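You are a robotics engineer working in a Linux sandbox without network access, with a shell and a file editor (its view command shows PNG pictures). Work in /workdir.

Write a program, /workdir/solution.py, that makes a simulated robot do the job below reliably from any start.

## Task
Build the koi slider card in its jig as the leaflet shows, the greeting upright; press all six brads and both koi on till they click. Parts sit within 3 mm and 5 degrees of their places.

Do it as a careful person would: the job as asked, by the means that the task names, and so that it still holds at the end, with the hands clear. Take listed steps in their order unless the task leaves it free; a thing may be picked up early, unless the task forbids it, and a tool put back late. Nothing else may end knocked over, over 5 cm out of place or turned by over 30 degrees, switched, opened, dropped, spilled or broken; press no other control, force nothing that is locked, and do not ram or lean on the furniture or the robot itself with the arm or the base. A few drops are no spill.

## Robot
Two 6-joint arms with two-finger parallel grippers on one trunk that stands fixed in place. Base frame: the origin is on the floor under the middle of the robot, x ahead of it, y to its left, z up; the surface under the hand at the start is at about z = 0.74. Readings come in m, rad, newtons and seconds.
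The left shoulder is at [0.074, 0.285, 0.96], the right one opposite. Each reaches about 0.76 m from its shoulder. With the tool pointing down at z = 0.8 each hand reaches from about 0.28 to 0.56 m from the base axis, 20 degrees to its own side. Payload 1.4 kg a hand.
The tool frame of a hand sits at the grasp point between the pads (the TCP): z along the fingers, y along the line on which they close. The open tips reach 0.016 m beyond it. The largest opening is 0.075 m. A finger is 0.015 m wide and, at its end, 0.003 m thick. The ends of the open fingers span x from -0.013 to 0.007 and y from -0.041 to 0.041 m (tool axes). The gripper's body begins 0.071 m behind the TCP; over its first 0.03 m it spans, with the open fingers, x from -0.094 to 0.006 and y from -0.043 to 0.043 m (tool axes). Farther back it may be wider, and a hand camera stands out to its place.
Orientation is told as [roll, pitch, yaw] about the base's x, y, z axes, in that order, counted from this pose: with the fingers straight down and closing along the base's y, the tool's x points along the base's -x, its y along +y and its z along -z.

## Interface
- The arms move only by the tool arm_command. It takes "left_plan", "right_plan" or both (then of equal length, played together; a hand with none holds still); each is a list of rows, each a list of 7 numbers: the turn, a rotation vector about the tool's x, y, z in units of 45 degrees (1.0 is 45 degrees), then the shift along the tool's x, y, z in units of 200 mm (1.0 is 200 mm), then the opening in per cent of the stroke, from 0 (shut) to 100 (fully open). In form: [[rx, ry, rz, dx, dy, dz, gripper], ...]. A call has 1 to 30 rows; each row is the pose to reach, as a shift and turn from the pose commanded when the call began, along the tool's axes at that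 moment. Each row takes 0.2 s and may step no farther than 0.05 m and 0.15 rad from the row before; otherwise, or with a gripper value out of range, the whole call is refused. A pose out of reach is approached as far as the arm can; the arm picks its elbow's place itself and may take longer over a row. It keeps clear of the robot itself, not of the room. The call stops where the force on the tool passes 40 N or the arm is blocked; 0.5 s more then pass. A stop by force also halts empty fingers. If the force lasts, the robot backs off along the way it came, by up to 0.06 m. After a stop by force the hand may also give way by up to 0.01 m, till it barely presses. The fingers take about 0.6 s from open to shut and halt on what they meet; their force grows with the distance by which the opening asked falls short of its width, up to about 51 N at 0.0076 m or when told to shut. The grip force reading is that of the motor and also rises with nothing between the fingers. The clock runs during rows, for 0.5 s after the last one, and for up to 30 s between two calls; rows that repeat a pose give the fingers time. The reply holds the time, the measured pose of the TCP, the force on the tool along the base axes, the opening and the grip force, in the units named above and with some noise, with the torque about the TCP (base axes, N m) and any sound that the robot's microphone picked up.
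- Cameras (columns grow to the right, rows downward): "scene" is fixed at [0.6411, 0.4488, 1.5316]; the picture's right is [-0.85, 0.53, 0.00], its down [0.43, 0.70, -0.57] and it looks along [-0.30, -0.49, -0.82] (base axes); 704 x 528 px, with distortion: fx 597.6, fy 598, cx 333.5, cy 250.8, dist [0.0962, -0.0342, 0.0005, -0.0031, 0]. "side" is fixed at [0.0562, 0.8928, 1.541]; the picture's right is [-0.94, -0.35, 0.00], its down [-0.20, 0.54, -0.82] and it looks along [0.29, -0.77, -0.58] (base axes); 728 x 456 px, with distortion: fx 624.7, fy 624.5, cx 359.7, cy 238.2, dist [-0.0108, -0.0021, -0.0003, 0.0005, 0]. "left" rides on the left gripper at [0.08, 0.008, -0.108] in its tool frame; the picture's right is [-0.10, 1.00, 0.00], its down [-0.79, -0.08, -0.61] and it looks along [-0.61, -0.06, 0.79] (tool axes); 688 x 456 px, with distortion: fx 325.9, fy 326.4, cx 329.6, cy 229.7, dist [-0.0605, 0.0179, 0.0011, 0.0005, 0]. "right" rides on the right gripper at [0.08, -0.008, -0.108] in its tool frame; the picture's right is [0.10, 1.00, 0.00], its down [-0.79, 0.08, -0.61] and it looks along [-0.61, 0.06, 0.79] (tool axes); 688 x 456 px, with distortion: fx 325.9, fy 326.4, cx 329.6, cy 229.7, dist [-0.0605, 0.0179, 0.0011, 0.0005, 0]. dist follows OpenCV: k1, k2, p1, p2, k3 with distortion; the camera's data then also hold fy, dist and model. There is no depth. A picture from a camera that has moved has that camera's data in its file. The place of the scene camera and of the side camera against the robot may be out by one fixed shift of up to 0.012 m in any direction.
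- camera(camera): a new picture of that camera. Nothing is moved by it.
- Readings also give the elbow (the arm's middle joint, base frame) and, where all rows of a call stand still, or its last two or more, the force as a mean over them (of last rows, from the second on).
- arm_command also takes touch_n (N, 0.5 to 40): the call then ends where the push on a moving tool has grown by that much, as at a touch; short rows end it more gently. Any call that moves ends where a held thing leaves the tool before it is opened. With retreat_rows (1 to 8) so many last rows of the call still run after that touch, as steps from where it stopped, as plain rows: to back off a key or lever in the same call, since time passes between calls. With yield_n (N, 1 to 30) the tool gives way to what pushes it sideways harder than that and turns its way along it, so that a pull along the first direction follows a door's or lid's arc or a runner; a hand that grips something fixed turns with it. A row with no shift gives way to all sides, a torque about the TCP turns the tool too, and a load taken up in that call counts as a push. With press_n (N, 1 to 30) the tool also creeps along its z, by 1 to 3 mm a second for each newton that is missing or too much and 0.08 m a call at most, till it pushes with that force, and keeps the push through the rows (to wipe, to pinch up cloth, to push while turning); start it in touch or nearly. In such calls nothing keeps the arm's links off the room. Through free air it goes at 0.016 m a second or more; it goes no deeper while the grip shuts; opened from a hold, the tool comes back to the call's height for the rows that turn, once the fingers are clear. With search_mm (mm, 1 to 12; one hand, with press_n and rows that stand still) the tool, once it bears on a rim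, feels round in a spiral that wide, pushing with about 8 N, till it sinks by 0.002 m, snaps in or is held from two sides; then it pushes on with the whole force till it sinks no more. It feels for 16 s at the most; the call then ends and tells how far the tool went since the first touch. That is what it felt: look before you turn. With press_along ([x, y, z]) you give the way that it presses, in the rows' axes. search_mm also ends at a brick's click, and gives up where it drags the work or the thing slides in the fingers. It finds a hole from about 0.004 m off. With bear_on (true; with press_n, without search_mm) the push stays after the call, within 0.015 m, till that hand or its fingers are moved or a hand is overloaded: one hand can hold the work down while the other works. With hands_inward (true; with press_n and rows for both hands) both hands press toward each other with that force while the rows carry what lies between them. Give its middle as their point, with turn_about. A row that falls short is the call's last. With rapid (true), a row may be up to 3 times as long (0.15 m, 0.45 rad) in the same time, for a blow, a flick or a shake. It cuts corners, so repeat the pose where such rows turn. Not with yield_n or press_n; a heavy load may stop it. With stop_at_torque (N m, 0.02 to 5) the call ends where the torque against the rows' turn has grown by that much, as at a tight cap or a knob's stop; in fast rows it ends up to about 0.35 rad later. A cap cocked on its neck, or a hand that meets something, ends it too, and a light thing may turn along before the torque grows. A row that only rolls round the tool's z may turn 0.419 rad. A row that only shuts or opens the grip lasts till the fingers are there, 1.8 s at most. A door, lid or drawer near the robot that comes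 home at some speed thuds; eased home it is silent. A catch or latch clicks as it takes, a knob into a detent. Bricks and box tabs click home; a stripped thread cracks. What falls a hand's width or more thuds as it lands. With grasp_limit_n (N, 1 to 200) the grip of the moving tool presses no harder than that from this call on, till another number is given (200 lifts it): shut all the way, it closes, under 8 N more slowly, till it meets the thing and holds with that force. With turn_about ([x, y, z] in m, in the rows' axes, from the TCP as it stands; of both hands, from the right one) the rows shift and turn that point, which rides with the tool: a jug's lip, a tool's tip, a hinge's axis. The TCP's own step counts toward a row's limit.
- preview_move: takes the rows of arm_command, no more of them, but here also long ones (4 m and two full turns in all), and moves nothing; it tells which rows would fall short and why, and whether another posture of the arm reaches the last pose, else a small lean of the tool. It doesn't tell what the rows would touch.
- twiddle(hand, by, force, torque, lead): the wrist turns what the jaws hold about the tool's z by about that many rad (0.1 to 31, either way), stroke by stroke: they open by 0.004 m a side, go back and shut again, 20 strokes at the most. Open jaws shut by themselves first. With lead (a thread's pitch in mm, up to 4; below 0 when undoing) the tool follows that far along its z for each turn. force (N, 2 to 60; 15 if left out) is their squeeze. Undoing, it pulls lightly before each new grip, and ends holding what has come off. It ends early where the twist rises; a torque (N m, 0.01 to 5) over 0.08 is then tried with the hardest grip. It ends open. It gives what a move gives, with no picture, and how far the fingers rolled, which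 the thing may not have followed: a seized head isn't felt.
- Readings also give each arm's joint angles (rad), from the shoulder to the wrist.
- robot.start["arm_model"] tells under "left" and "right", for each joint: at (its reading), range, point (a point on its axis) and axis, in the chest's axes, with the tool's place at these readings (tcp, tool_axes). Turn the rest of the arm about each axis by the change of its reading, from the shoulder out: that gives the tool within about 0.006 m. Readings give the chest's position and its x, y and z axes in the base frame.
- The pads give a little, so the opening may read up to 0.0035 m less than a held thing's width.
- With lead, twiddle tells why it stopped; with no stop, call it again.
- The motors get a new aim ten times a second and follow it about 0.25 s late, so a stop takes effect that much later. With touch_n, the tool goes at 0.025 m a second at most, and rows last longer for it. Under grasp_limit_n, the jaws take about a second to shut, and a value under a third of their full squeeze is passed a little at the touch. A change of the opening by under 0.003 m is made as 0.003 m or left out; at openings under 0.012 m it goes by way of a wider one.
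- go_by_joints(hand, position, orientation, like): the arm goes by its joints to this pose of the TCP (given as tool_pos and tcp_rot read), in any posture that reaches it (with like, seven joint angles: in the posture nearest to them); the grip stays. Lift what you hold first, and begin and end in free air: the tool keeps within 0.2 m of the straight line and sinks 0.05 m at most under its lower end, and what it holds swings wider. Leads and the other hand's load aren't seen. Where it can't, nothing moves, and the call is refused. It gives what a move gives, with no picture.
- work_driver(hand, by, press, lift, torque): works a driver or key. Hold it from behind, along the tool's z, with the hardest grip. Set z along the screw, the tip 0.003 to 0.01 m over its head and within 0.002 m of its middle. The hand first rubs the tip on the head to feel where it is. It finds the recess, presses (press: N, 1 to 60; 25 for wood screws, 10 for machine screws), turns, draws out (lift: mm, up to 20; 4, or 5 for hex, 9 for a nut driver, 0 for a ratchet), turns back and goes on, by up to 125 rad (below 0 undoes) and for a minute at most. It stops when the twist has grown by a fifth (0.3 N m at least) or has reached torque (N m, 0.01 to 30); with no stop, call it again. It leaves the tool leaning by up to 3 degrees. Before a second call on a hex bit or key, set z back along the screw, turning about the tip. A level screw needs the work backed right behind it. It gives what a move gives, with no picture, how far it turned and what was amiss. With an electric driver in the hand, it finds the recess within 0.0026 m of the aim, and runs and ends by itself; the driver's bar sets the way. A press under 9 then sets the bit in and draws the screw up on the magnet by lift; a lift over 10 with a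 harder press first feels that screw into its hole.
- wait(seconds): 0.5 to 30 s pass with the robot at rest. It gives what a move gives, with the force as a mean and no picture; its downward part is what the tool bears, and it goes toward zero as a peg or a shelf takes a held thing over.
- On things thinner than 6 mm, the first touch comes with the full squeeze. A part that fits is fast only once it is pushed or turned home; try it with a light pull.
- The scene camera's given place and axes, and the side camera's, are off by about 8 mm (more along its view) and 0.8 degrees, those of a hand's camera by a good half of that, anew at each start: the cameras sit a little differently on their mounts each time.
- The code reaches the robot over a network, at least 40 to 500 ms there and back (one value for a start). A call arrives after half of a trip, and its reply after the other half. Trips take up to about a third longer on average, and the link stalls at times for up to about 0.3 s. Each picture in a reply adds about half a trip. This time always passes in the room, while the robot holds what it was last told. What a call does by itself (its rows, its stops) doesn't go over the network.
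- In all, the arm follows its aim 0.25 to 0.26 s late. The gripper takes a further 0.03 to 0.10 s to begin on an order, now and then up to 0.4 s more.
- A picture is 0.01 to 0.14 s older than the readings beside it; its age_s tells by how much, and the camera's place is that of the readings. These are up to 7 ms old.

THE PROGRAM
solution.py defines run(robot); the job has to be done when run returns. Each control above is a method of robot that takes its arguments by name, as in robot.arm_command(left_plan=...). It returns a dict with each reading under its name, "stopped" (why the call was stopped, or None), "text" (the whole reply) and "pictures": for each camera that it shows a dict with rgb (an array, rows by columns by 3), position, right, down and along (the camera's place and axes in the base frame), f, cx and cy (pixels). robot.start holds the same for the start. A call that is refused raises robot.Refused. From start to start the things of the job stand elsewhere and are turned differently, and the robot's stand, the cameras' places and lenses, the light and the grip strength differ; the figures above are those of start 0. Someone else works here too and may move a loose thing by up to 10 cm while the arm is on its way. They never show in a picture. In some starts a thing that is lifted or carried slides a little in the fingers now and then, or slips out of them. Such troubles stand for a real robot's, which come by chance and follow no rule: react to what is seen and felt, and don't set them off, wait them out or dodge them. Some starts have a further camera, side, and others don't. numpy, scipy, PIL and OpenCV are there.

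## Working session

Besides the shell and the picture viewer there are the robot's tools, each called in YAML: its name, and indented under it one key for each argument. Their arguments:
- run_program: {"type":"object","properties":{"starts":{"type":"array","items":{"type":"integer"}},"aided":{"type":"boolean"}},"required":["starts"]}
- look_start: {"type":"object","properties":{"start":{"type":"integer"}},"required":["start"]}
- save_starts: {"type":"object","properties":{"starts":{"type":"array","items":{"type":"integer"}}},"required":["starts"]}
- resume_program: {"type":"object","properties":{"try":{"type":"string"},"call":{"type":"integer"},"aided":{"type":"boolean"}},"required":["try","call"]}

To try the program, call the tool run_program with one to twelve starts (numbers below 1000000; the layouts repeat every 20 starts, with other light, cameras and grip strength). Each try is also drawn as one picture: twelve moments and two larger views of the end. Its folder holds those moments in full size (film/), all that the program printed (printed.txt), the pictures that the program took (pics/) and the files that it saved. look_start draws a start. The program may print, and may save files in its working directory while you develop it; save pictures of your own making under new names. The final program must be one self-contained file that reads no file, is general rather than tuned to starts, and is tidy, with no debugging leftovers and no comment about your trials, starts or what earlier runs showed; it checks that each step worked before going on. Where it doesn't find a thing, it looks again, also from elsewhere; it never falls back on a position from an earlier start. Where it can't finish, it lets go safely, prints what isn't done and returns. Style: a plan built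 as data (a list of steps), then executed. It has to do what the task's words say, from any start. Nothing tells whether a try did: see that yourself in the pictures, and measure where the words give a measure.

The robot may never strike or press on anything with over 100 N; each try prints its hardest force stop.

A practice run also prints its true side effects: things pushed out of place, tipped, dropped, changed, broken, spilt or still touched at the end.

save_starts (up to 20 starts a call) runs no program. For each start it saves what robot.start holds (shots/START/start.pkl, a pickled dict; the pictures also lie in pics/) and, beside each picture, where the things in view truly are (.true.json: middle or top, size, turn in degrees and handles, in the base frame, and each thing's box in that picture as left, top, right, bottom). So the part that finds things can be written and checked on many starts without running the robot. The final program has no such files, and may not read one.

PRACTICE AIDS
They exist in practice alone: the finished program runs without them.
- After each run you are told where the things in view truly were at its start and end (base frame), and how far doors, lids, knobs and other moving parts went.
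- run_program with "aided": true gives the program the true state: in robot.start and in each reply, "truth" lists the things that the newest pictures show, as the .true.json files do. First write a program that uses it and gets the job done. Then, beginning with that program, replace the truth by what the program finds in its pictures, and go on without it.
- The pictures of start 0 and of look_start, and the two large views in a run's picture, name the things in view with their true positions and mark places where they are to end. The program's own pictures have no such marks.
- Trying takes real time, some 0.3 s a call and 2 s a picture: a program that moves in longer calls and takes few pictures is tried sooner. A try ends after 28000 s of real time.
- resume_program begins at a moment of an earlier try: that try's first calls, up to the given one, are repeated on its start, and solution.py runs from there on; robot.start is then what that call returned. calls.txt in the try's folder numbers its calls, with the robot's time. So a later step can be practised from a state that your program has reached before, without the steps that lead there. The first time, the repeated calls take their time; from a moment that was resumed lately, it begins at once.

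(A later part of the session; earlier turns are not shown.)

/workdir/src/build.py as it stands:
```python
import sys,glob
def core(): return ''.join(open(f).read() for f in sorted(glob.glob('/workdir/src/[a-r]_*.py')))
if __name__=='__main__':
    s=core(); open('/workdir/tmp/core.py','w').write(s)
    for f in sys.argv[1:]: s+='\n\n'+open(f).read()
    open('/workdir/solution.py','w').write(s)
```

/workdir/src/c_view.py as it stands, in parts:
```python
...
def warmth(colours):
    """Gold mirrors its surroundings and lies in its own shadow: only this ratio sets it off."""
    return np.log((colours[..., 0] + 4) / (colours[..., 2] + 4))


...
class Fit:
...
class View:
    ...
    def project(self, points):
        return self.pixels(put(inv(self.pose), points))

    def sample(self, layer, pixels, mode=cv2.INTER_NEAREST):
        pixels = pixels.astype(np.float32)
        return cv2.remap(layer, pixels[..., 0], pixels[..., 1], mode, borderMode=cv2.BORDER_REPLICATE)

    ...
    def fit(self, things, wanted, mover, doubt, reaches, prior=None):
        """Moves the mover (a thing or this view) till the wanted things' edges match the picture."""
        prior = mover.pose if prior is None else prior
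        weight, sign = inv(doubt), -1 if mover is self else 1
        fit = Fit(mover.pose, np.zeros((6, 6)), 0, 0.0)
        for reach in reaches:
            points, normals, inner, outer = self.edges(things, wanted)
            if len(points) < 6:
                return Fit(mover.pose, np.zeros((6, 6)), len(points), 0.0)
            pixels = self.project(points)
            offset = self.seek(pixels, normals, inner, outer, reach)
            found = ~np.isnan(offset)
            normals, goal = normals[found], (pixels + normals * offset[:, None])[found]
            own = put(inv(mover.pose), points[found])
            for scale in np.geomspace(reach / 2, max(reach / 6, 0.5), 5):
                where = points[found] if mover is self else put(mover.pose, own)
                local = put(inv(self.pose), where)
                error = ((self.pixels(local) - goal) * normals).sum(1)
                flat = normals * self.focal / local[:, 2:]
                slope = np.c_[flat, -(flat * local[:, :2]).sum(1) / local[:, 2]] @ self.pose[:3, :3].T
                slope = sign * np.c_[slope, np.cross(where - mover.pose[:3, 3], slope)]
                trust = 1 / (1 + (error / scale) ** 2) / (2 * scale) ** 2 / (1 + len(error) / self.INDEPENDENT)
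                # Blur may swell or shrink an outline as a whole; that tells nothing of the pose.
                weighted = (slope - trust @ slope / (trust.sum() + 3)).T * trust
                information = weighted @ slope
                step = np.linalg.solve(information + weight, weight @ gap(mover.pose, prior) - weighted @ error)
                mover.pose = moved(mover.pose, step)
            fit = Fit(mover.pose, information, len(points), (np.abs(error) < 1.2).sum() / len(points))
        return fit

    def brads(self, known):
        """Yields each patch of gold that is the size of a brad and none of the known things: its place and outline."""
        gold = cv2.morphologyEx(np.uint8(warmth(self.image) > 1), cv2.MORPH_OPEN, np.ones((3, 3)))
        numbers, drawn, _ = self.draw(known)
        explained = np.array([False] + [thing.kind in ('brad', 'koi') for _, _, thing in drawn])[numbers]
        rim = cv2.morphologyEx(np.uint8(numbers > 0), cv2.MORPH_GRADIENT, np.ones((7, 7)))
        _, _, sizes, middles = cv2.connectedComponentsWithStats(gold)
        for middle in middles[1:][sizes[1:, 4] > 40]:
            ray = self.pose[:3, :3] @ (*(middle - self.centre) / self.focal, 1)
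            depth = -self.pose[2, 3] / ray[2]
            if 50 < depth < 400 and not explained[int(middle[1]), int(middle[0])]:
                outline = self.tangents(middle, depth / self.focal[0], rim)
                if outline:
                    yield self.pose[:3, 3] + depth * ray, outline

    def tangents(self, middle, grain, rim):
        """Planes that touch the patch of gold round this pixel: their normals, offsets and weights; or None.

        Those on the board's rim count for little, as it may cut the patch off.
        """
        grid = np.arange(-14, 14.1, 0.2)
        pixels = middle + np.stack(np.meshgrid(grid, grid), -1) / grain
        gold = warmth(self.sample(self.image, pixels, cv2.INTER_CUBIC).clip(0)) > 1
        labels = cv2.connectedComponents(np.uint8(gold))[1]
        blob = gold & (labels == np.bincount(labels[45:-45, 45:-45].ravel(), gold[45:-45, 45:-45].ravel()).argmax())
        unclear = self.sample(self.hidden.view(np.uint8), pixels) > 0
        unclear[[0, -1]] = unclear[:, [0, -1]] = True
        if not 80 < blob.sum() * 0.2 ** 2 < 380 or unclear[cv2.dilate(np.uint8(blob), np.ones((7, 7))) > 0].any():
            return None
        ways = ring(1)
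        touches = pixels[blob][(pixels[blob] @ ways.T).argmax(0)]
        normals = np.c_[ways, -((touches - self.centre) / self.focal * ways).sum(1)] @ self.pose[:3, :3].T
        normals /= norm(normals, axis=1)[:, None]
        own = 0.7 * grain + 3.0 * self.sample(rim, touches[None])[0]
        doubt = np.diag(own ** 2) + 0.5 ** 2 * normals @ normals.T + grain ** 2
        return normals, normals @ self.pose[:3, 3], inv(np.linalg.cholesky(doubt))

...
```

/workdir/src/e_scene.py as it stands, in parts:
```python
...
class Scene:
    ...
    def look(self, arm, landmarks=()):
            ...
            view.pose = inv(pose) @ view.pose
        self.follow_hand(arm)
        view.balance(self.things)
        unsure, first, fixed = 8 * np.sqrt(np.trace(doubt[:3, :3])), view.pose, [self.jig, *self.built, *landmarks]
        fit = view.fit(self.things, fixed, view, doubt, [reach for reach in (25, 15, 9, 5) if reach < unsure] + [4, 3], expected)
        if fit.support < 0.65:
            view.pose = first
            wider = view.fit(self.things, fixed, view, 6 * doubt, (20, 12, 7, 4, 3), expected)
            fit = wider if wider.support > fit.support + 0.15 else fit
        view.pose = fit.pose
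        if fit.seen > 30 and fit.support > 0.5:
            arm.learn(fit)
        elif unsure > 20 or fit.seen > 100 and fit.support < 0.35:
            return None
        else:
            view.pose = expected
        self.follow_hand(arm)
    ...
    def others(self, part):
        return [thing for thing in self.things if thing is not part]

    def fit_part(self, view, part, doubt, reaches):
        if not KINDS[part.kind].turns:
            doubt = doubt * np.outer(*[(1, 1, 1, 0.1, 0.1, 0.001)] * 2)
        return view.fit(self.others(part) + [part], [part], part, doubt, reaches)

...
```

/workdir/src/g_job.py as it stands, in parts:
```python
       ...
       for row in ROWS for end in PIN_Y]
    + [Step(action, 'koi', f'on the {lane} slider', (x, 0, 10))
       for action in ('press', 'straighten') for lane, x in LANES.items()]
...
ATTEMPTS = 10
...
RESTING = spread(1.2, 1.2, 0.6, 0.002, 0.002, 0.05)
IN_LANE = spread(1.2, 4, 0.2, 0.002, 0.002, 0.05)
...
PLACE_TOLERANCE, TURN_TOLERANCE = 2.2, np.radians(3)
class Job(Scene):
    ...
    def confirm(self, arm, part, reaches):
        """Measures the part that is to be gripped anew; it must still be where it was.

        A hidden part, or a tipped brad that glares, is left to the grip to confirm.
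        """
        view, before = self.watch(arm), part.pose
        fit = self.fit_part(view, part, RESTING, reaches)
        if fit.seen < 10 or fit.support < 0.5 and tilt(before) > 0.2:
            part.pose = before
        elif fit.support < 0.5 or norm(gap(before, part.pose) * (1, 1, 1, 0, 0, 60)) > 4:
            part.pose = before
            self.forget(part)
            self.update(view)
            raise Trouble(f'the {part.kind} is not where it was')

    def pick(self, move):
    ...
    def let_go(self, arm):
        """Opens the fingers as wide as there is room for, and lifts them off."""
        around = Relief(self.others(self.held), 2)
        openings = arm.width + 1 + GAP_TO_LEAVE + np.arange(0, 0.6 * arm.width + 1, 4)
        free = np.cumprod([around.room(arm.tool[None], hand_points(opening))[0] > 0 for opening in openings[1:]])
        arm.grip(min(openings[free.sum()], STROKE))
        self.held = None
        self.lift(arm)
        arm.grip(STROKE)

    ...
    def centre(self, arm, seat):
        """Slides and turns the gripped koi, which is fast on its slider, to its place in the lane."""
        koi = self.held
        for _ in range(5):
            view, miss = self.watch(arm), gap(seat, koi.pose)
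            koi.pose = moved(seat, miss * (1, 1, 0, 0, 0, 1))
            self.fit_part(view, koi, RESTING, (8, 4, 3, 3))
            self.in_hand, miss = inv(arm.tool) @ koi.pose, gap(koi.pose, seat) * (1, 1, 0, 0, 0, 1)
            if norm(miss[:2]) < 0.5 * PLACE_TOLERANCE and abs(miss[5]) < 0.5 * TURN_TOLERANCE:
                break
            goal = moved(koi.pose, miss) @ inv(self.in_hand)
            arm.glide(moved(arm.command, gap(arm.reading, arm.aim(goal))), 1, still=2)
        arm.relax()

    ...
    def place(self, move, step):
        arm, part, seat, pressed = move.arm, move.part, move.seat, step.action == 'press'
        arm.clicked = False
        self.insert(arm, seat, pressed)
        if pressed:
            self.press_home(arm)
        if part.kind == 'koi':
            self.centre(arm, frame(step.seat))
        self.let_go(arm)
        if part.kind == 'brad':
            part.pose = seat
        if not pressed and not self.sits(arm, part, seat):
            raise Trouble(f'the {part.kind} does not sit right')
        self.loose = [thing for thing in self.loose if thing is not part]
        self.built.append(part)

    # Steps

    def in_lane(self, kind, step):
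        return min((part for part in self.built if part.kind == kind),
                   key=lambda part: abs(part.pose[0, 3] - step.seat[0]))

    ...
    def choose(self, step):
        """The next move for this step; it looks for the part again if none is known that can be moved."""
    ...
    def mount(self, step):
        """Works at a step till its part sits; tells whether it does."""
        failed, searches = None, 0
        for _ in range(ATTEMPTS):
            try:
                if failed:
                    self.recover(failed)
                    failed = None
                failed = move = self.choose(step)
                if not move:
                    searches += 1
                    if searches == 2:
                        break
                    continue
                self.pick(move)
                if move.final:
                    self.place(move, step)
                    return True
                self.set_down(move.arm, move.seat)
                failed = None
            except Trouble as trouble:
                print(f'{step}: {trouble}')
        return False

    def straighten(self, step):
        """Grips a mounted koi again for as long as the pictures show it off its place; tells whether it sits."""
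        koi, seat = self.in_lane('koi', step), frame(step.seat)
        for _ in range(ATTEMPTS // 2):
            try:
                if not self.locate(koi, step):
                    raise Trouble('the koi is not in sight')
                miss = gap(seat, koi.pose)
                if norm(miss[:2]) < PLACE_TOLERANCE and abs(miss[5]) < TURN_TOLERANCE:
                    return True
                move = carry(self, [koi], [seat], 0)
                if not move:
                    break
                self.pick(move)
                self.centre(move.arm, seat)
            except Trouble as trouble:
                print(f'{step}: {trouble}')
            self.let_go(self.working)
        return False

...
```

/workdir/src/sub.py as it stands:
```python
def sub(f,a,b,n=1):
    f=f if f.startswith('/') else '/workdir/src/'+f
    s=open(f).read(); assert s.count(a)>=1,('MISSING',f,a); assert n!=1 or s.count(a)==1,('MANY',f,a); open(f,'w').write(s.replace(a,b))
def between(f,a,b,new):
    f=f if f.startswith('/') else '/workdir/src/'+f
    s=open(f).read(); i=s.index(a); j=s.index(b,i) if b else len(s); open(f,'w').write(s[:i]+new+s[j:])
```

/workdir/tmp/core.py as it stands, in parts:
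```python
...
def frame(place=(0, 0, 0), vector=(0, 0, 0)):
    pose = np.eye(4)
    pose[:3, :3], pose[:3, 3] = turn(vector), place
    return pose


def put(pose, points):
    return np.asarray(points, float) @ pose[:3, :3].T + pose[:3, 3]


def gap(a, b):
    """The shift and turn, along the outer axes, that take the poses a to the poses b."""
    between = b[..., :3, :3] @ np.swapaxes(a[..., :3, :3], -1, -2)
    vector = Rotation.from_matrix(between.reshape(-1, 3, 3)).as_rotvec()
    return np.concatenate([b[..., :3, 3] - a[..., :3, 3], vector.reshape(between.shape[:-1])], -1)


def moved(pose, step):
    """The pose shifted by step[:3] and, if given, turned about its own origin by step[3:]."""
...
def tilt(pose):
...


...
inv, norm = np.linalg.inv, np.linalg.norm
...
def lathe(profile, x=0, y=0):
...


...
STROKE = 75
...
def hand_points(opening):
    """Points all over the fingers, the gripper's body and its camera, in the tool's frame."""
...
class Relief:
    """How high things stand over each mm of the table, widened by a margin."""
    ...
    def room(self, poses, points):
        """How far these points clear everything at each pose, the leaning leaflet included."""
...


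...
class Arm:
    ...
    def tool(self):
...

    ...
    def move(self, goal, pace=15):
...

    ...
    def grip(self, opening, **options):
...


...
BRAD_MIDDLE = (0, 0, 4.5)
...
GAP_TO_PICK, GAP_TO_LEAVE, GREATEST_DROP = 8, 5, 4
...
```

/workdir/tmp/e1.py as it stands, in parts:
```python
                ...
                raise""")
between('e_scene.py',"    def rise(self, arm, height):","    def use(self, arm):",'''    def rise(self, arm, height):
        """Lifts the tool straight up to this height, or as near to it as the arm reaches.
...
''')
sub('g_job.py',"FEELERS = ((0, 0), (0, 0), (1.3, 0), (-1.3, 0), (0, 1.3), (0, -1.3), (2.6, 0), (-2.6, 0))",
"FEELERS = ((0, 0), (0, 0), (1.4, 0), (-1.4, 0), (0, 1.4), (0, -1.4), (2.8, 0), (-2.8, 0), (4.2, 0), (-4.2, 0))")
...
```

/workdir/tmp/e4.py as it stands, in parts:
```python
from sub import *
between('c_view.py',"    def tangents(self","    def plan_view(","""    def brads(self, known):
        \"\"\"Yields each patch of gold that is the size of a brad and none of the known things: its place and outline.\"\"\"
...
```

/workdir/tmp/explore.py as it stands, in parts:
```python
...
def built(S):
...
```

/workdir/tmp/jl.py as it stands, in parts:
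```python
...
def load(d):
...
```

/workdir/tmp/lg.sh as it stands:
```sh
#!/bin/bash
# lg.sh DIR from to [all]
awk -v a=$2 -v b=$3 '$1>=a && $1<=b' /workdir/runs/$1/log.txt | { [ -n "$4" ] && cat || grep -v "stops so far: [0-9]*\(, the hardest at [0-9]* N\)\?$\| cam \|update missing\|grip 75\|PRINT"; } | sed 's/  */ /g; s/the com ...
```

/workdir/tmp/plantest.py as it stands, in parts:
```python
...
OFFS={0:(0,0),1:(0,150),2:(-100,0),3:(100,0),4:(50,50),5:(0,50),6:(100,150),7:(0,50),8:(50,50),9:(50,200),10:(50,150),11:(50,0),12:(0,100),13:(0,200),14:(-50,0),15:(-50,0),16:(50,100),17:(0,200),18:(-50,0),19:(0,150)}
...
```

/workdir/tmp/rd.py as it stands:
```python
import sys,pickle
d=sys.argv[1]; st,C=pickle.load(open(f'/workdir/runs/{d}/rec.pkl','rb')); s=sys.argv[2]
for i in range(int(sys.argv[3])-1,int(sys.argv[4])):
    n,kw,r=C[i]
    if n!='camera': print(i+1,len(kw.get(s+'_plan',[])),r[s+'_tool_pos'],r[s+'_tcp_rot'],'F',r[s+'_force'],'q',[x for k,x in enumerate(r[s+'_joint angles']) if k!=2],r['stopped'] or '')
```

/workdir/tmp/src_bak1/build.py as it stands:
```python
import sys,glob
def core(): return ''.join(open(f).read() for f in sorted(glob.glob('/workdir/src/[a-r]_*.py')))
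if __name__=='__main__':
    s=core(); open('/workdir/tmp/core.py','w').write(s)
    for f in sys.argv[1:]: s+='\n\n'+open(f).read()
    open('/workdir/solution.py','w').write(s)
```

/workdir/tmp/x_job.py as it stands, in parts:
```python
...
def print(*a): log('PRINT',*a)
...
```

```bash
cd /workdir/src; cat > /tmp/e2.py <<'E'
from sub import *
sub('c_view.py',"""            fit = Fit(mover.pose, information, len(points), (np.abs(error) < 1.2).sum() / len(points))
""","""            matched = np.abs(error) < 1.2 * np.maximum(1, 120 / local[:, 2])
            fit = Fit(mover.pose, information, len(points), matched.sum() / len(points))
""")
sub('c_view.py',"""        gold = warmth(self.sample(self.image, pixels, cv2.INTER_CUBIC).clip(0)) > 1
        labels""","""        colours = self.sample(self.image, pixels, cv2.INTER_CUBIC).clip(0)
        gold = warmth(colours) > 1
        labels""")
sub('c_view.py',"""        if not 80 < blob.sum() * 0.2 ** 2 < 380 or unclear[cv2.dilate(np.uint8(blob), np.ones((7, 7))) > 0].any():
            return None
""","""        if not 80 < blob.sum() * 0.2 ** 2 < 380 or unclear[cv2.dilate(np.uint8(blob), np.ones((7, 7))) > 0].any():
            return None
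        red, green, _ = np.median(colours[blob], 0)
        if red > 1.65 * green:
            return None
""")
sub('c_view.py',"""    def brads(self, known):
""","""    def shows_brad(self, pose):
        core = put(pose, lathe([(4, 3), (4, 8)]))
        return (warmth(self.sample(self.image, self.project(core)[None])) > 1).mean() > 0.3

    def brads(self, known):
""")
sub('e_scene.py',"wider.support > fit.support + 0.15","wider.support > fit.support + 0.08")
sub('g_job.py',"""        A hidden part, or a tipped brad that glares, is left to the grip to confirm.
""","""        A hidden part, or a brad whose outline is unclear, is left to the grip to confirm.
""")
sub('g_job.py',"""fit.support < 0.5 and tilt(before) > 0.2:
""","""fit.support < 0.5 and part.kind == 'brad' and view.shows_brad(before):
""")
sub('g_job.py',"""        around = Relief(self.others(self.held), 2)
        openings = arm.width + 1 + GAP_TO_LEAVE + np.arange(0, 0.6 * arm.width + 1, 4)
        free = np.cumprod([around.room(arm.tool[None], hand_points(opening))[0] > 0 for opening in openings[1:]])
        arm.grip(min(openings[free.sum()], STROKE))
""","""        around, least = Relief(self.others(self.held), 2), arm.width + 1 + GAP_TO_LEAVE
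        wider = itertools.takewhile(lambda opening: around.room(arm.tool[None], hand_points(opening))[0] > 0,
                                    least + np.arange(4, 0.6 * arm.width + 1, 4))
        arm.grip(min(max([least, *wider]), STROKE))
""")
sub('g_job.py',"f'on the {lane} slider', (x, 0, 10))","f'on the {lane} slider', (x, 0, 10.5))")
sub('g_job.py',"self.fit_part(view, koi, RESTING, (8, 4, 3, 3))","self.fit_part(view, koi, IN_LANE, (8, 4, 3, 3))")
sub('g_job.py',"""        self.loose = [thing for thing in self.loose if thing is not part]
        self.built.append(part)

    # Steps
""","""        self.count_built(part)

    def count_built(self, part):
        self.loose.remove(part)
        self.built.append(part)

    # Steps

    def fell_into_place(self, step):
        \"\"\"Whether a part that was lost from sight or from the hand has been found lying at the step's seat.\"\"\"
        seat = frame(step.seat)
        for part in self.loose if step.action == 'lay' else ():
            if part.kind == step.kind and norm(gap(seat, part.pose) * (1, 1, 1, 0, 0, 50)) < PLACE_TOLERANCE:
                part.pose = seat
                self.count_built(part)
                return True
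        return False
""")
sub('g_job.py',"""                    failed = None
                failed = move = self.choose(step)
""","""                    failed = None
                if self.fell_into_place(step):
                    return True
                failed = move = self.choose(step)
""")
sub('g_job.py',"""        koi, seat = self.in_lane('koi', step), frame(step.seat)
        for _ in range(ATTEMPTS // 2):
""","""        koi, seat, aim = self.in_lane('koi', step), frame(step.seat), None
        for _ in range(ATTEMPTS // 2):
""")
sub('g_job.py',"""                self.pick(move)
                self.centre(move.arm, seat)
""","""                self.pick(move)
                aim = seat if aim is None else moved(aim, (0, -0.7 * miss[1], 0))
                self.centre(move.arm, aim)
""")
E
PYTHONPATH=. python3 /tmp/e2.py; cd ../tmp;  ./lg.sh 037_start125 580 604 | cut -c1-140; ./lg.sh 037_start130 612 637 | cut -c1-140
```

```text
580 fit brad seen 16 sup 0.44 [-0.8 -74.5 27.3 0 0.1 75.2] mv [0 -0.3 -0.3 0 0 0] T [-0.2 0.5 0.4] y140 t1
580 fit brad seen 16 sup 0.75 [-0.7 -74.4 26.4 0 0.1 75.2] mv [0.1 -0.1 -1.2 0 0 0] T [-0.3 0.4 1.3] y140 t1
592 lower left 2.5 calls 12 miss [-1.1 -1 -2.5 -4.4 8.4 3.9] lag 13.2 Fz 2.9
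593 grip 0 width 12.5 force 60.0
594 press 10 F [0.3, 0.4, 9.5] tool [-0.1 -72.7 29.2 -0.1 0.1 104.9] w 12.5
595 press 14 F [-1.3, -1.0, 14.0] tool [-0.5 -72.2 28.7 0 0.1 105.1] w 12.5
596 press 17 F [0.2, -0.9, 16.7] tool [-0.6 -72.5 28.3 0.2 0.1 105.3] w 12.5
597 press 20 F [-0.3, 0.2, 20.8] tool [-1.3 -72.3 27.6 0.2 0.2 105.4] w 12.5
598 press 23 F [1.2, 0.2, 23.6] tool [-2.1 -72.3 26.9 0.3 0.2 105.6] w 12.5
599 press 26 F [-1.0, -1.1, 25.8] tool [-3.5 -72.5 25.4 0.6 0.3 105.7] w 12.5
600 press 29 F [0.4, 0.5, 29.0] tool [-3.9 -72.9 23.5 1.1 0.3 105.9] w 12.5
612 fit brad seen 17 sup 0.94 [2 -77.8 46 0.2 -0.1 -150.7] mv [0.4 -0.1 0 0 0 0] 
617 lower left -1.5 calls 5 miss [0.6 0.2 1.5 4.5 0.4 -1.3] lag 2.5 Fz 0.0
618 fit brad seen 20 sup 0.60 [0 -74.7 27.4 0.2 -0.1 -149.9] mv [0.2 -0.4 0.1 0 0 0] 
630 lower left 2.4 calls 12 miss [-0.5 -0.5 -2.4 5.4 11.9 5.4] lag 13.7 Fz 3.2
631 grip 0 width 12.4 force 53.4
632 press 10 F [3.8, 5.1, 7.4] tool [-9.1 -67.5 22.8 -0.5 40.2 149.3] w 12.4
633 press 14 F [0.5, 2.5, 14.2] tool [-9.8 -66.6 19.8 -0.4 39.5 149.5] w 12.4
634 press 17 F [0.0, -1.2, 16.3] tool [-11.3 -65.6 18.2 -0.3 38.9 149.7] w 12.4
635 >> stops so far: 1 | stopped in row 4 (right hand): the arm was blocked (hand on something outside); 
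```

```bash
cd /workdir/tmp; ./lg.sh 037_start125 556 580 | cut -c1-160 | head -12;  ./lg.sh 037_start125 600 660 | cut -c1-140; python3 rd.py 037_start125 right 590 604
```

```text
557 ##### step 14 brad on the middle right pin
557 === brad right at [-101 -102 0 0 0 0] final cost 0.16 grip [-100.3 -101.6 18.2 0 0 30] seat [0 -74 10 0 0 75] release [-0.2 -73.2 28.2 0 0 105] 0.
561 fit brad seen 63 sup 0.84 [-101 -101.9 0 0 0 0] mv [0 0.1 0 0 0 0] T [0 -0.1 -0.2] y65 t0
564 lower left -0.4 calls 3 miss [1.5 0.2 0.4 2 -2.4 -3.2] lag -0.2 Fz 0.1
565 fit brad seen 63 sup 0.79 [-100.8 -101.8 0 0 0 0] mv [0.2 0.1 0 0 0 0] T [-0.2 -0.2 -0.2] y65 t0
570 lower left -0.7 calls 5 miss [0.9 0.3 0.7 2.8 -7.6 4.2] lag 0.5 Fz 0.4
571 grip 0 width 12.9 force 25.8
572 fit brad seen 18 sup 0.56 [-101.2 -101.7 0.5 0 0 0] mv [-0.5 0.1 -0.5 0 0 0] T [0.2 -0.3 0.2] y65 t1
576 fit brad seen 18 sup 0.72 [0.9 -75.1 43.8 -0.2 -0.3 74.8] mv [0.1 0 -0.1 0 0 0] T [0.2 -0.8 0] y140 t0
579 lower left 0.1 calls 3 miss [0.3 -0.9 -0.1 -0.7 0.9 -2.7] lag 0.7 Fz 0.1
580 fit brad seen 16 sup 0.44 [-0.8 -74.5 27.3 0 0.1 75.2] mv [0 -0.3 -0.3 0 0 0] T [-0.2 0.5 0.4] y140 t1
580 fit brad seen 16 sup 0.75 [-0.7 -74.4 26.4 0 0.1 75.2] mv [0.1 -0.1 -1.2 0 0 0] T [-0.3 0.4 1.3] y140 t1
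600 press 29 F [0.4, 0.5, 29.0] tool [-3.9 -72.9 23.5 1.1 0.3 105.9] w 12.5
605 fit brad seen 19 sup 0.37 [-101.7 -100.7 39.3 0.1 0.4 0.5] mv [0.1 0.1 0.1 0 0 0] T [-0.4 0.7 1.4] y65 t1
605 fit brad seen 18 sup 0.28 [-101.4 -100.5 39.3 0.1 0.4 0.5] mv [0.4 0.2 0.1 0 0 0] T [-0.6 0.5 1.4] y65 t1
611 lower left 0.2 calls 6 miss [0.2 0.3 -0.2 -0.2 0.6 0.7] lag 1.8 Fz -0.4
612 fit brad seen 19 sup 0.05 [-100.7 -101.8 14.4 0 -0.1 -0.1] mv [0.1 0 0 0 0 0] T [-0.3 -0.2 1.3] y64 t0
612 fit brad seen 18 sup 0.33 [-100.5 -101.7 14.2 0 -0.1 -0.1] mv [0.3 0.2 -0.1 0 0 0] T [-0.5 -0.3 1.5] y64 t0
616 lower left 0.6 calls 4 miss [0.6 1.1 -0.6 -1 -1.8 -5.6] lag 0.4 Fz 0.2
617 grip 26.5 width 26.6 force 0.0
619 === brad right at [-100.8 -101.8 0 0 0 0] final cost 0.08 grip [-100 -101.4 18.2 0 0 30] seat [0 -74 10 0 0 -90] release [0.4 -74.7 28.2
626 === brad right at [-101.8 -102.8 0 0 0 0] final cost 0.08 grip [-101 -102.4 18.2 0 0 30] seat [0 -74 10 0 0 -90] release [0.4 -74.7 28.2
628 fit brad seen 63 sup 0.87 [-101.7 -102.5 0 0 0 0] mv [0 0.2 0 0 0 0] T [-0.3 -0.5 -0.2] y65 t0
631 lower left 0.7 calls 3 miss [0.9 0.1 -0.7 2.9 -4.5 -2.5] lag 1.0 Fz 0.3
632 fit brad seen 63 sup 0.73 [-101.6 -102.9 -0.1 0 0 0] mv [0.2 -0.4 -0.1 0 0 0] T [-0.4 -0.1 -0.2] y65 t0
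637 lower left -0.5 calls 5 miss [-0.2 0.2 0.5 -0.9 -4.3 1] lag 0.9 Fz 0.2
638 grip 0 width 12.9 force 25.4
639 fit brad seen 20 sup 0.65 [-101.7 -103.1 0.6 0 0 0] mv [-0.1 -0.2 -0.3 0 0 0] T [0.7 0.1 0.2] y65 t0
643 fit brad seen 21 sup 0.81 [-0.6 -72.7 41 0.1 0.2 -89.6] mv [-0.3 0.3 -0.6 0 0 0] T [-0.3 -0.3 0.8] y-28 t0
646 lower left -2.0 calls 3 miss [1.4 0.4 2 -2.8 -2 3.1] lag 0.5 Fz 0.2
647 fit brad seen 18 sup 0.72 [-1.3 -74.2 27 -0.1 0.1 -90.1] mv [0 0.1 -0.1 0 0 0] T [0.3 0.2 0.8] y-28 t0
658 lower left 5.0 calls 11 miss [-2.6 -1.5 -5 -4.7 12.2 0.6] lag 12.7 Fz 4.1
660 fit brad seen 17 sup 0.76 [-1.1 -73.9 32 -0.3 0 -89.9] mv [0 0 0 0 0 0] T [0.1 -1.1 0.8] y-28 t1
590 3 [0.4857, -0.0823, 0.7814] [0.019, 0.018, 1.768] F [-0.3, -0.4, 2.4] q [0.562, 1.086, 0.976, 1.105, 1.581, -1.206] 
591 3 [0.486, -0.0825, 0.7813] [0.019, 0.018, 1.768] F [0.5, 0.1, 4.2] q [0.562, 1.086, 0.976, 1.105, 1.581, -1.206] 
592 3 [0.4861, -0.0822, 0.7812] [0.019, 0.019, 1.768] F [-2.0, -1.4, 2.9] q [0.562, 1.087, 0.972, 1.107, 1.581, -1.206] 
593 1 [0.4863, -0.0825, 0.7809] [0.019, 0.017, 1.768] F [0.1, 1.0, 5.2] q [0.562, 1.087, 0.974, 1.105, 1.581, -1.206] 
594 5 [0.4852, -0.0823, 0.7798] [0.026, 0.017, 1.768] F [0.3, 0.4, 9.5] q [0.562, 1.093, 0.965, 1.114, 1.578, -1.206] 
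595 4 [0.4848, -0.0818, 0.7793] [0.028, 0.016, 1.771] F [-1.3, -1.0, 14.0] q [0.562, 1.093, 0.97, 1.11, 1.576, -1.21] 
596 3 [0.4847, -0.0822, 0.7789] [0.031, 0.016, 1.775] F [0.2, -0.9, 16.7] q [0.562, 1.096, 0.963, 1.117, 1.574, -1.213] 
597 3 [0.484, -0.082, 0.7782] [0.03, 0.018, 1.777] F [-0.3, 0.2, 20.8] q [0.564, 1.093, 0.974, 1.108, 1.578, -1.213] 
598 3 [0.4832, -0.082, 0.7775] [0.033, 0.019, 1.78] F [1.2, 0.2, 23.6] q [0.564, 1.096, 0.972, 1.112, 1.576, -1.215] 
599 3 [0.4818, -0.0822, 0.7761] [0.038, 0.021, 1.782] F [-1.0, -1.1, 25.8] q [0.565, 1.096, 0.977, 1.11, 1.576, -1.215] 
600 3 [0.4813, -0.0826, 0.7743] [0.046, 0.022, 1.785] F [0.4, 0.5, 29.0] q [0.565, 1.103, 0.972, 1.117, 1.576, -1.218] 
601 15 [0.4838, -0.0837, 0.777] [0.033, 0.032, 1.787] F [-2.9, -1.5, 0.7] q [0.565, 1.096, 0.974, 1.112, 1.59, -1.222] 
602 5 [0.484, -0.0846, 0.7859] [0.031, 0.033, 1.787] F [1.8, 0.8, 0.4] q [0.564, 1.082, 0.967, 1.134, 1.592, -1.222] 
603 3 [0.4828, -0.0868, 0.8064] [0.038, 0.036, 1.785] F [-4.9, -3.4, 0.0] q [0.562, 1.056, 0.937, 1.197, 1.592, -1.222] 
604 14 [0.385, -0.1086, 0.8065] [0.0, 0.051, 0.471] F [0.8, 0.2, -0.3] q [0.525, 0.77, 1.471, 0.949, 1.569, 0.054] 
```

```bash
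cd /workdir/src; python3 build.py; cd ../tmp; cat plantest.py; export OMP_NUM_THREADS=1; (timeout 500 python3 plantest.py '[3]' > /tmp/p3.txt 2>&1 &  timeout 500 python3 plantest.py '[6]' > /tmp/p6.txt 2>&1; wait); cat /tmp/p3.txt /tmp/p6.txt
```

```text
import sys,pickle,json,glob,time,os
from core import *
import core
OFFS={0:(0,0),1:(0,150),2:(-100,0),3:(100,0),4:(50,50),5:(0,50),6:(100,150),7:(0,50),8:(50,50),9:(50,200),10:(50,150),11:(50,0),12:(0,100),13:(0,200),14:(-50,0),15:(-50,0),16:(50,100),17:(0,200),18:(-50,0),19:(0,150)}
def truth(k):
    T={}
    for f in glob.glob(f'../shots/{k}/pics/*.true.json'):
        for t in json.load(open(f))['things']: T[(t['name'],tuple(t['centre']))]=t
    return list(T.values())
def make(k):
    class R: pass
    r=R(); r.start=pickle.load(open(f'../shots/{k}/start.pkl','rb')); S=Job(r)
    c=np.array([487+OFFS[k][0],-55+OFFS[k][1],749.])
    for a in S.arms: a.stand=frame(-c)
    def add(n,x,y,z): S.loose.append(Thing(n,SHAPES[n],frame((x,y,z))))
    if os.path.exists(f'found_{k}.pkl'):
        S.loose=[Thing(n,SHAPES[n],p) for n,p in pickle.load(open(f'found_{k}.pkl','rb'))]; return S
    for x in (-24,24,72): add('strip',x,-245,10)
    for n,x in (('banner',-160),('teal band',-90),('mint band',-15),('blue band',60)): add(n,x,245,10)
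    for y in (-190,-290): add('koi',-90,y,8); add('lily pad',-160,y,10)
    for t in truth(k):
        for n in ('slider','brad'):
            if n in t['name']: p=np.array(t['centre'])*1000-c; add(n,p[0],p[1],0 if p[2]>2 else -9)
    return S
def ang(T):
    R=(T@DOWN)[:3,:3]; return 'l%.0f r%.0f'%(np.degrees(np.arctan2(-T[2,0],-T[2,2])),np.degrees(np.arcsin(T[2,1])))
def desc(m):
    a,b=m.part.pose@m.hold,m.seat@m.hold; q,_=m.arm.postures([a,b],0)
    return '%s%s%s c%.1f y%.0f %s%s e%.0f/%.0f'%(m.part.kind[:4],m.arm.side[0].upper(),'' if m.final else '>(%.0f,%.0f t%.0f)'%(*m.seat[:2,3],np.degrees(tilt(m.seat))),m.cost,m.hold[1,3],ang(a),'' if ang(a)==ang(b) else '/'+ang(b),*(100*q[:,2]))
if __name__=='__main__':
  for k in eval(sys.argv[1]):
    S=make(k); out=[]; t=time.time()
    for st in PLAN[:19]:
      for _ in range(5):
        parts=[p for p in S.loose if p.kind==st.kind]
        if not parts: break
        m=next_move(S,parts,frame(st.seat))
        if m is None: out.append(st.kind+' NONE '+str(parts[0].pose[:3,3].round())); p=parts[0]
        else: out.append(desc(m)); p=m.part; S.working=m.arm
        if m is None or m.final: S.loose.remove(p); p.pose=frame(st.seat); S.built.append(p); break
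        p.pose=m.seat
        if p.kind=='brad':
            if tilt(p.pose)<0.6: p.pose=frame((*m.seat[:2,3],0))
            elif 1.4<tilt(p.pose)<2:
                z=p.pose[:3,2]; R=turn(np.array([-z[1],z[0],0])/norm(z[:2])*np.pi/2); p.pose=p.pose.copy(); p.pose[:3,:3]=R; p.pose[2,3]=7
    print(k,'%.0fs'%(time.time()-t),' | '.join(out),flush=True)
3 90s striR c2.8 y15 l-30 r18 e92/81 | strip NONE [ -24. -246.   10.] | striR c1.2 y27 l-20 r0/l-20 r-0 e82/94 | slidR c1.0 y-7 l-30 r12 e98/88 | slidR c0.4 y5 l-30 r0 e103/89 | mint band NONE [-14. 245.  10.] | tealR c2.5 y-68 l40 r-6 e90/98 | blue band NONE [ 61. 245.  10.] | lilyR c1.7 y-5 l50 r0/l50 r-0 e259/111 | lilyR c1.0 y-2 l30 r0/l30 r-0 e227/88 | bannR c1.4 y-8 l40 r0 e87/107 | bradL c1.2 y6 l40 r0/l40 r-0 e215/89 | bradR c0.9 y-4 l30 r0 e186/87 | bradR c1.0 y-2 l40 r0/l40 r-0 e245/111 | bradR c1.0 y0 l40 r0 e258/157 | bradL>(-175,245 t0) c1.8 y2 l50 r0/l50 r-0 e92/265 | bradL c0.4 y-4 l-20 r0/l-20 r-0 e125/92 | brad NONE [101. -39.  -2.] | koi NONE [ -91. -291.    8.] | koiR c0.5 y-11 l-30 r0 e140/90
6 128s striL c3.5 y68 l40 r18 e98/106 | striR c3.5 y-68 l40 r-18 e121/104 | strip NONE [  73. -245.   10.] | slidL c0.7 y3 l30 r-0 e177/99 | slidL c0.3 y-7 l-30 r-0 e116/94 | mint band NONE [-15. 247.  10.] | tealL c1.8 y-24 l-20 r-6 e151/83 | blue band NONE [ 61. 245.  10.] | lilyL c0.8 y2 l30 r-0/l30 r0 e128/99 | lilyL c1.7 y9 l50 r0/l50 r-0 e140/101 | bannL c0.7 y-19 l-10 r-0/l-10 r0 e182/95 | bradL c0.6 y4 l30 r0 e163/99 | bradL c1.0 y-2 l40 r0/l40 r-0 e273/90 | bradL c0.3 y1 l20 r0/l20 r-0 e179/97 | bradL c1.0 y2 l40 r0/l40 r-0 e120/128 | bradL>(-175,35 t100) c5.1 y4 l-35 r0/l45 r-0 e161/239 | bradL>(-175,35 t28) c1.2 y0 l-15 r-0/l47 r-0 e103/251 | bradL c0.1 y-0 l-0 r0 e149/105 | brad NONE [ 109. -134.   -9.]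 | koiL c3.4 y6 l50 r6 e130/74 | koiR>(-175,35 t0) c0.8 y-8 l20 r-6 e163/96 | koiL c0.5 y3 l-30 r-0/l-30 r0 e200/94
```

look_start:
  start: 3

```text
time: 0.0
left_tool_pos: [0.2889, 0.4205, 0.959]
left_tcp_rot: [0.013, 0.0, 0.002]
left_force: [1.3, 0.3, 0.1]
left_moment: [0.02, 0.0, 0.0]
left_width: 0.075
left_grasp_force: 0.0
left_joint angles: [-0.41, 0.099, 0.0, 1.805, 1.234, 1.581, -0.408]
left_elbow: [0.1021, 0.318, 1.2231]
right_tool_pos: [0.2263, -0.4983, 1.0223]
right_tcp_rot: [-0.01, 0.002, -0.002]
right_force: [-0.7, 0.5, 0.0]
right_moment: [0.0, 0.01, -0.04]
right_width: 0.075
right_grasp_force: 0.2
right_joint angles: [-0.75, 0.07, 0.0, 1.585, 1.48, 1.58, -0.749]
right_elbow: [0.088, -0.3259, 1.2229]
chest position: [-0.0001, -0.0, 0.96]
chest axes: [[1.0, 0.0, 0.0], [0.0, 1.0, 0.0], [0.0, 0.0, 1.0]]
pictures: runs/038_start3/pics/000_scene.png, runs/038_start3/pics/000_right.png, runs/038_start3/pics/000_left.png, runs/038_start3/pics/000_side.png
```

View /workdir/runs/038_start3/pics/000_scene.png

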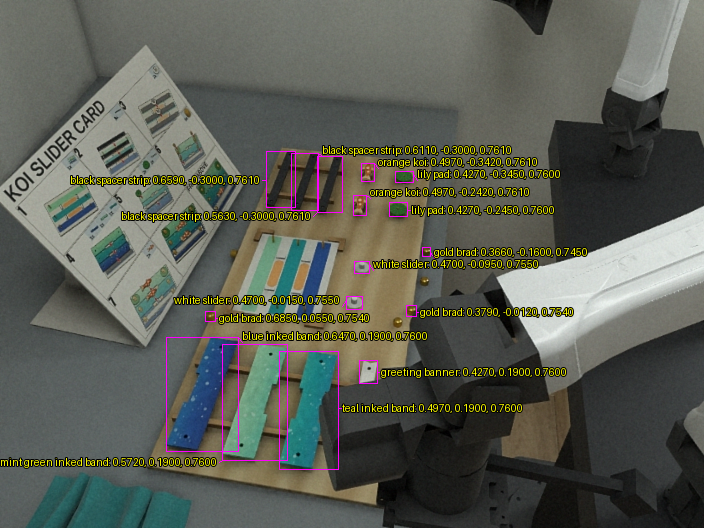

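```bash
cd /workdir/tmp; cat explore.py; python3 -c "
import pickle,numpy as np
np.set_printoptions(precision=3,suppress=True)
s=pickle.load(open('../shots/3/start.pkl','rb')); m=s['arm_model']['left']
for k in m: print(k,np.array(m[k]).tolist())
for k in (3,6):
  print([(n,p[:3,3].round().tolist(),p[:3,2].round(1).tolist()) for n,p in pickle.load(open(f'found_{k}.pkl','rb')) if n in('brad','slider')])
"
```

```text
from plantest import *
def built(S):
    for st in PLAN[:11]:
        S.built.append(Thing(st.kind,SHAPES[st.kind],frame(st.seat)))
def explore(k,pose,full=True):
    S=make(k); S.loose=[]
    if full: built(S)
    R=Relief(S.things+[S.arms[0].ledge()],1)
    pts=np.vstack([hand_points(14+m) for m in (0,8)])
    rows=[]
    for lean,roll in itertools.product(range(-40,56,5),range(-28,29,4)):
        T=[];meta=[]
        for yaw in range(-180,180,10):
            o=tool_pose((0,0,0),*np.radians([yaw,lean,roll]))
            skew=abs(o[:3,1]@pose[:3,2])
            if skew>0.47: continue
            for h,(px,pz) in itertools.product((2,4.5,7),((4.5,14),(1,14),(-3,14),(-6,11))):
                g=put(pose,(0,0,h)); t=moved(o,g-o[:3,:3]@(px,0,pz)); T.append(t); meta.append((yaw,lean,roll,np.degrees(np.arcsin(skew)),h,px))
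        if not T: continue
        T=np.array(T); room=R.room(T,pts); ok=room>0.4
        T=T[ok]; meta=np.array(meta)[ok]; room=room[ok]
        if not len(T): continue
        for ai,arm in enumerate(S.arms):
            w=T[:,:3,3]-240*T[:,:3,2]-44*T[:,:3,0]-put(arm.base,arm.points[1]); near=(norm(w,axis=1)<545)&(arm.leeway(T)>-35)
            if near.any():
                q,re=arm.postures(T[near],0.0); lw=arm.leeway(T[near])
                rows+=[(ai,*m,r,a[2],np.minimum(a-arm.limits[:,0],arm.limits[:,1]-a)[[0,1,3,4,5]].min(),l) for m,r,a,x,l in zip(meta[near],room[near],q,re,lw) if x]
    return np.array(rows)
np.set_printoptions(precision=2,suppress=True,linewidth=170)
C={'3side':(3,frame((101,-38.7,-2),(0,np.pi/2,0))),'3up':(3,frame((98,110,0))),'6a':(6,frame((109,-134,-9))),'6b':(6,frame((72.4,122,0))),'10':(10,frame((120.7,-89.2,-9))),
 '2':(2,frame((-218.4,24.7,-9))),'12up':(12,frame((-218,-3.6,-9))),'12side':(12,frame((-210.7,29.1,-2),(0,-np.pi/2,0)))}
if __name__=='__main__':
  for n in sys.argv[1:]:
    t=time.time(); r=explore(*C[n]); print(n,len(r),'%.0fs'%(time.time()-t),' arm yaw lean roll skew h px room elbow slack leeway')
    if not len(r): continue
    for lim in (0,8,12,16,20,24,28):
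        s=r[(r[:,4]<=lim+.5)&(r[:,9]>0.04)]
        if len(s): print(' skew<=',lim,len(s),s[(np.minimum(s[:,8],1.0)+0.003*np.minimum(s[:,10],10)-0.001*abs(s[:,2:4]).sum(1)).argmax()])
at [-0.40945, 0.09896, 0.0, 1.80502, 1.23325, 1.58197, -0.40823]
range [[-2.58309, 3.01942], [-1.53589, 2.05949], [0.0, 0.0], [0.03491, 3.05433], [-1.53589, 1.53589], [0.03491, 3.10669], [-2.05949, 2.05949]]
point [[0.06, 0.3, -0.0409], [0.0784, 0.3079, 0.0], [0.0784, 0.3079, 0.0], [0.1023, 0.3183, 0.2627], [0.3327, 0.4183, 0.2393], [0.3692, 0.4342, 0.1655], [0.3329, 0.4189, 0.13]]
axis [[0.0, 0.0, -1.0], [-0.3981, 0.9174, 0.0], [0.0, 0.0, 0.0], [-0.3981, 0.9174, 0.0], [-0.3981, 0.9174, 0.0], [0.9173, 0.3981, 0.0045], [0.0004, -0.0121, 0.9999]]
slides [False, False, False, False, False, False, False]
tcp [0.2889, 0.4204, -0.001]
tool_axes [[-1.0, -0.0012, 0.0004], [-0.0012, 0.9999, 0.0121], [-0.0004, 0.0121, -0.9999]]
[('slider', [-117.0, -40.0, 0.0], [-0.0, 0.0, 1.0]), ('slider', [-117.0, 40.0, -0.0], [0.0, 0.0, 1.0]), ('brad', [101.0, -39.0, -2.0], [1.0, -0.0, 0.0]), ('brad', [-208.0, 43.0, 0.0], [0.0, 0.0, 1.0]), ('brad', [-190.0, 71.0, 0.0], [0.0, 0.0, 1.0]), ('brad', [98.0, 110.0, 0.0], [0.0, 0.0, 1.0]), ('brad', [-224.0, -32.0, -9.0], [0.0, 0.0, 1.0]), ('brad', [-221.0, -105.0, -9.0], [0.0, 0.0, 1.0])]
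[('brad', [-128.0, 46.0, 0.0], [0.0, 0.0, 1.0]), ('brad', [-223.0, 282.0, -9.0], [0.0, 0.0, 1.0]), ('slider', [-117.0, -40.0, -0.0], [0.0, 0.0, 1.0]), ('slider', [-114.0, 122.0, -0.0], [0.0, 0.0, 1.0]), ('brad', [72.0, 122.0, 0.0], [0.0, 0.0, 1.0]), ('brad', [109.0, -134.0, -9.0], [0.0, 0.0, 1.0]), ('brad', [-228.0, -100.0, 2.0], [0.0, -0.0, -1.0]), ('brad', [-143.0, -119.0, 0.0], [0.0, 0.0, 1.0])]
```

```bash
cd /workdir/tmp; cat > t3.py <<'E'
from plantest import *
im=np.full((900,520,3),255,np.uint8)
def P(x,y): return (int(x+300),int(450-y))
cv2.rectangle(im,P(-210,-360),P(100,360),(0,0,0)); cv2.rectangle(im,P(-79,-101),P(79,101),(0,0,0))
for k in range(20):
    o=[]
    for n,p in pickle.load(open(f'found_{k}.pkl','rb')):
        if n=='brad':
            t=np.degrees(tilt(p)); c=put(p,BRAD_MIDDLE); b=c[:2]+(487+OFFS[k][0],-55+OFFS[k][1]); d=min(norm(b-(60,300)),norm(b-(60,-300)))
            col=(0,0,255) if t>20 else (0,140,0) if p[2,3]>-4 else (255,0,0)
            cv2.circle(im,P(*c[:2]),7,col); cv2.putText(im,str(k),P(c[0]+7,c[1]),0,0.35,col)
            if d>590 or t>20 or b[0]<215: o.append('(%.0f,%.0f) t%.0f d%.0f x%.0f'%(*c[:2],t,d,b[0]))
    print(k,OFFS[k],o)
cv2.imwrite('m1.png',im)
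E
python3 t3.py
```

```text
0 (0, 0) ['(112,94) t0 d598 x599']
1 (0, 150) ['(96,-96) t0 d602 x583', '(-156,-381) t180 d271 x331']
2 (-100, 0) ['(-218,25) t0 d291 x169', '(-205,-241) t0 d122 x182', '(-174,-339) t0 d180 x213']
3 (100, 0) ['(106,-39) t90 d665 x693', '(98,110) t0 d671 x685']
4 (50, 50) ['(114,-84) t0 d628 x651']
5 (0, 50) ['(118,-121) t180 d572 x605']
6 (100, 150) ['(72,122) t0 d605 x659', '(109,-134) t0 d688 x696', '(-228,-100) t180 d420 x359']
7 (0, 50) ['(-228,161) t180 d246 x259']
8 (50, 50) ['(97,-24) t0 d635 x634']
9 (50, 200) ['(-219,121) t40 d260 x318', '(100,-136) t0 d646 x637']
10 (50, 150) ['(121,-89) t0 d666 x658']
11 (50, 0) ['(83,119) t0 d608 x620']
12 (0, 100) ['(-215,29) t90 d310 x272']
13 (0, 200) []
14 (-50, 0) ['(-233,58) t180 d330 x204']
15 (-50, 0) ['(-226,9) t180 d296 x211']
16 (50, 100) []
17 (0, 200) []
18 (-50, 0) ['(-218,162) t90 d250 x219']
19 (0, 150) ['(-232,-4) t180 d286 x255']
```

View /workdir/tmp/m1.png

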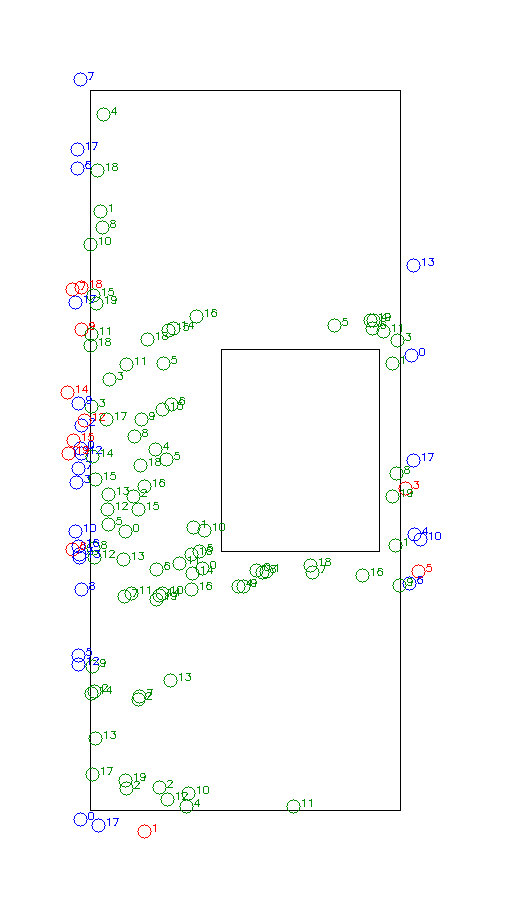

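```bash
cd /workdir/src; python3 build.py ../tmp/dev.py ../tmp/x_job.py
```

```text
(no output)
```

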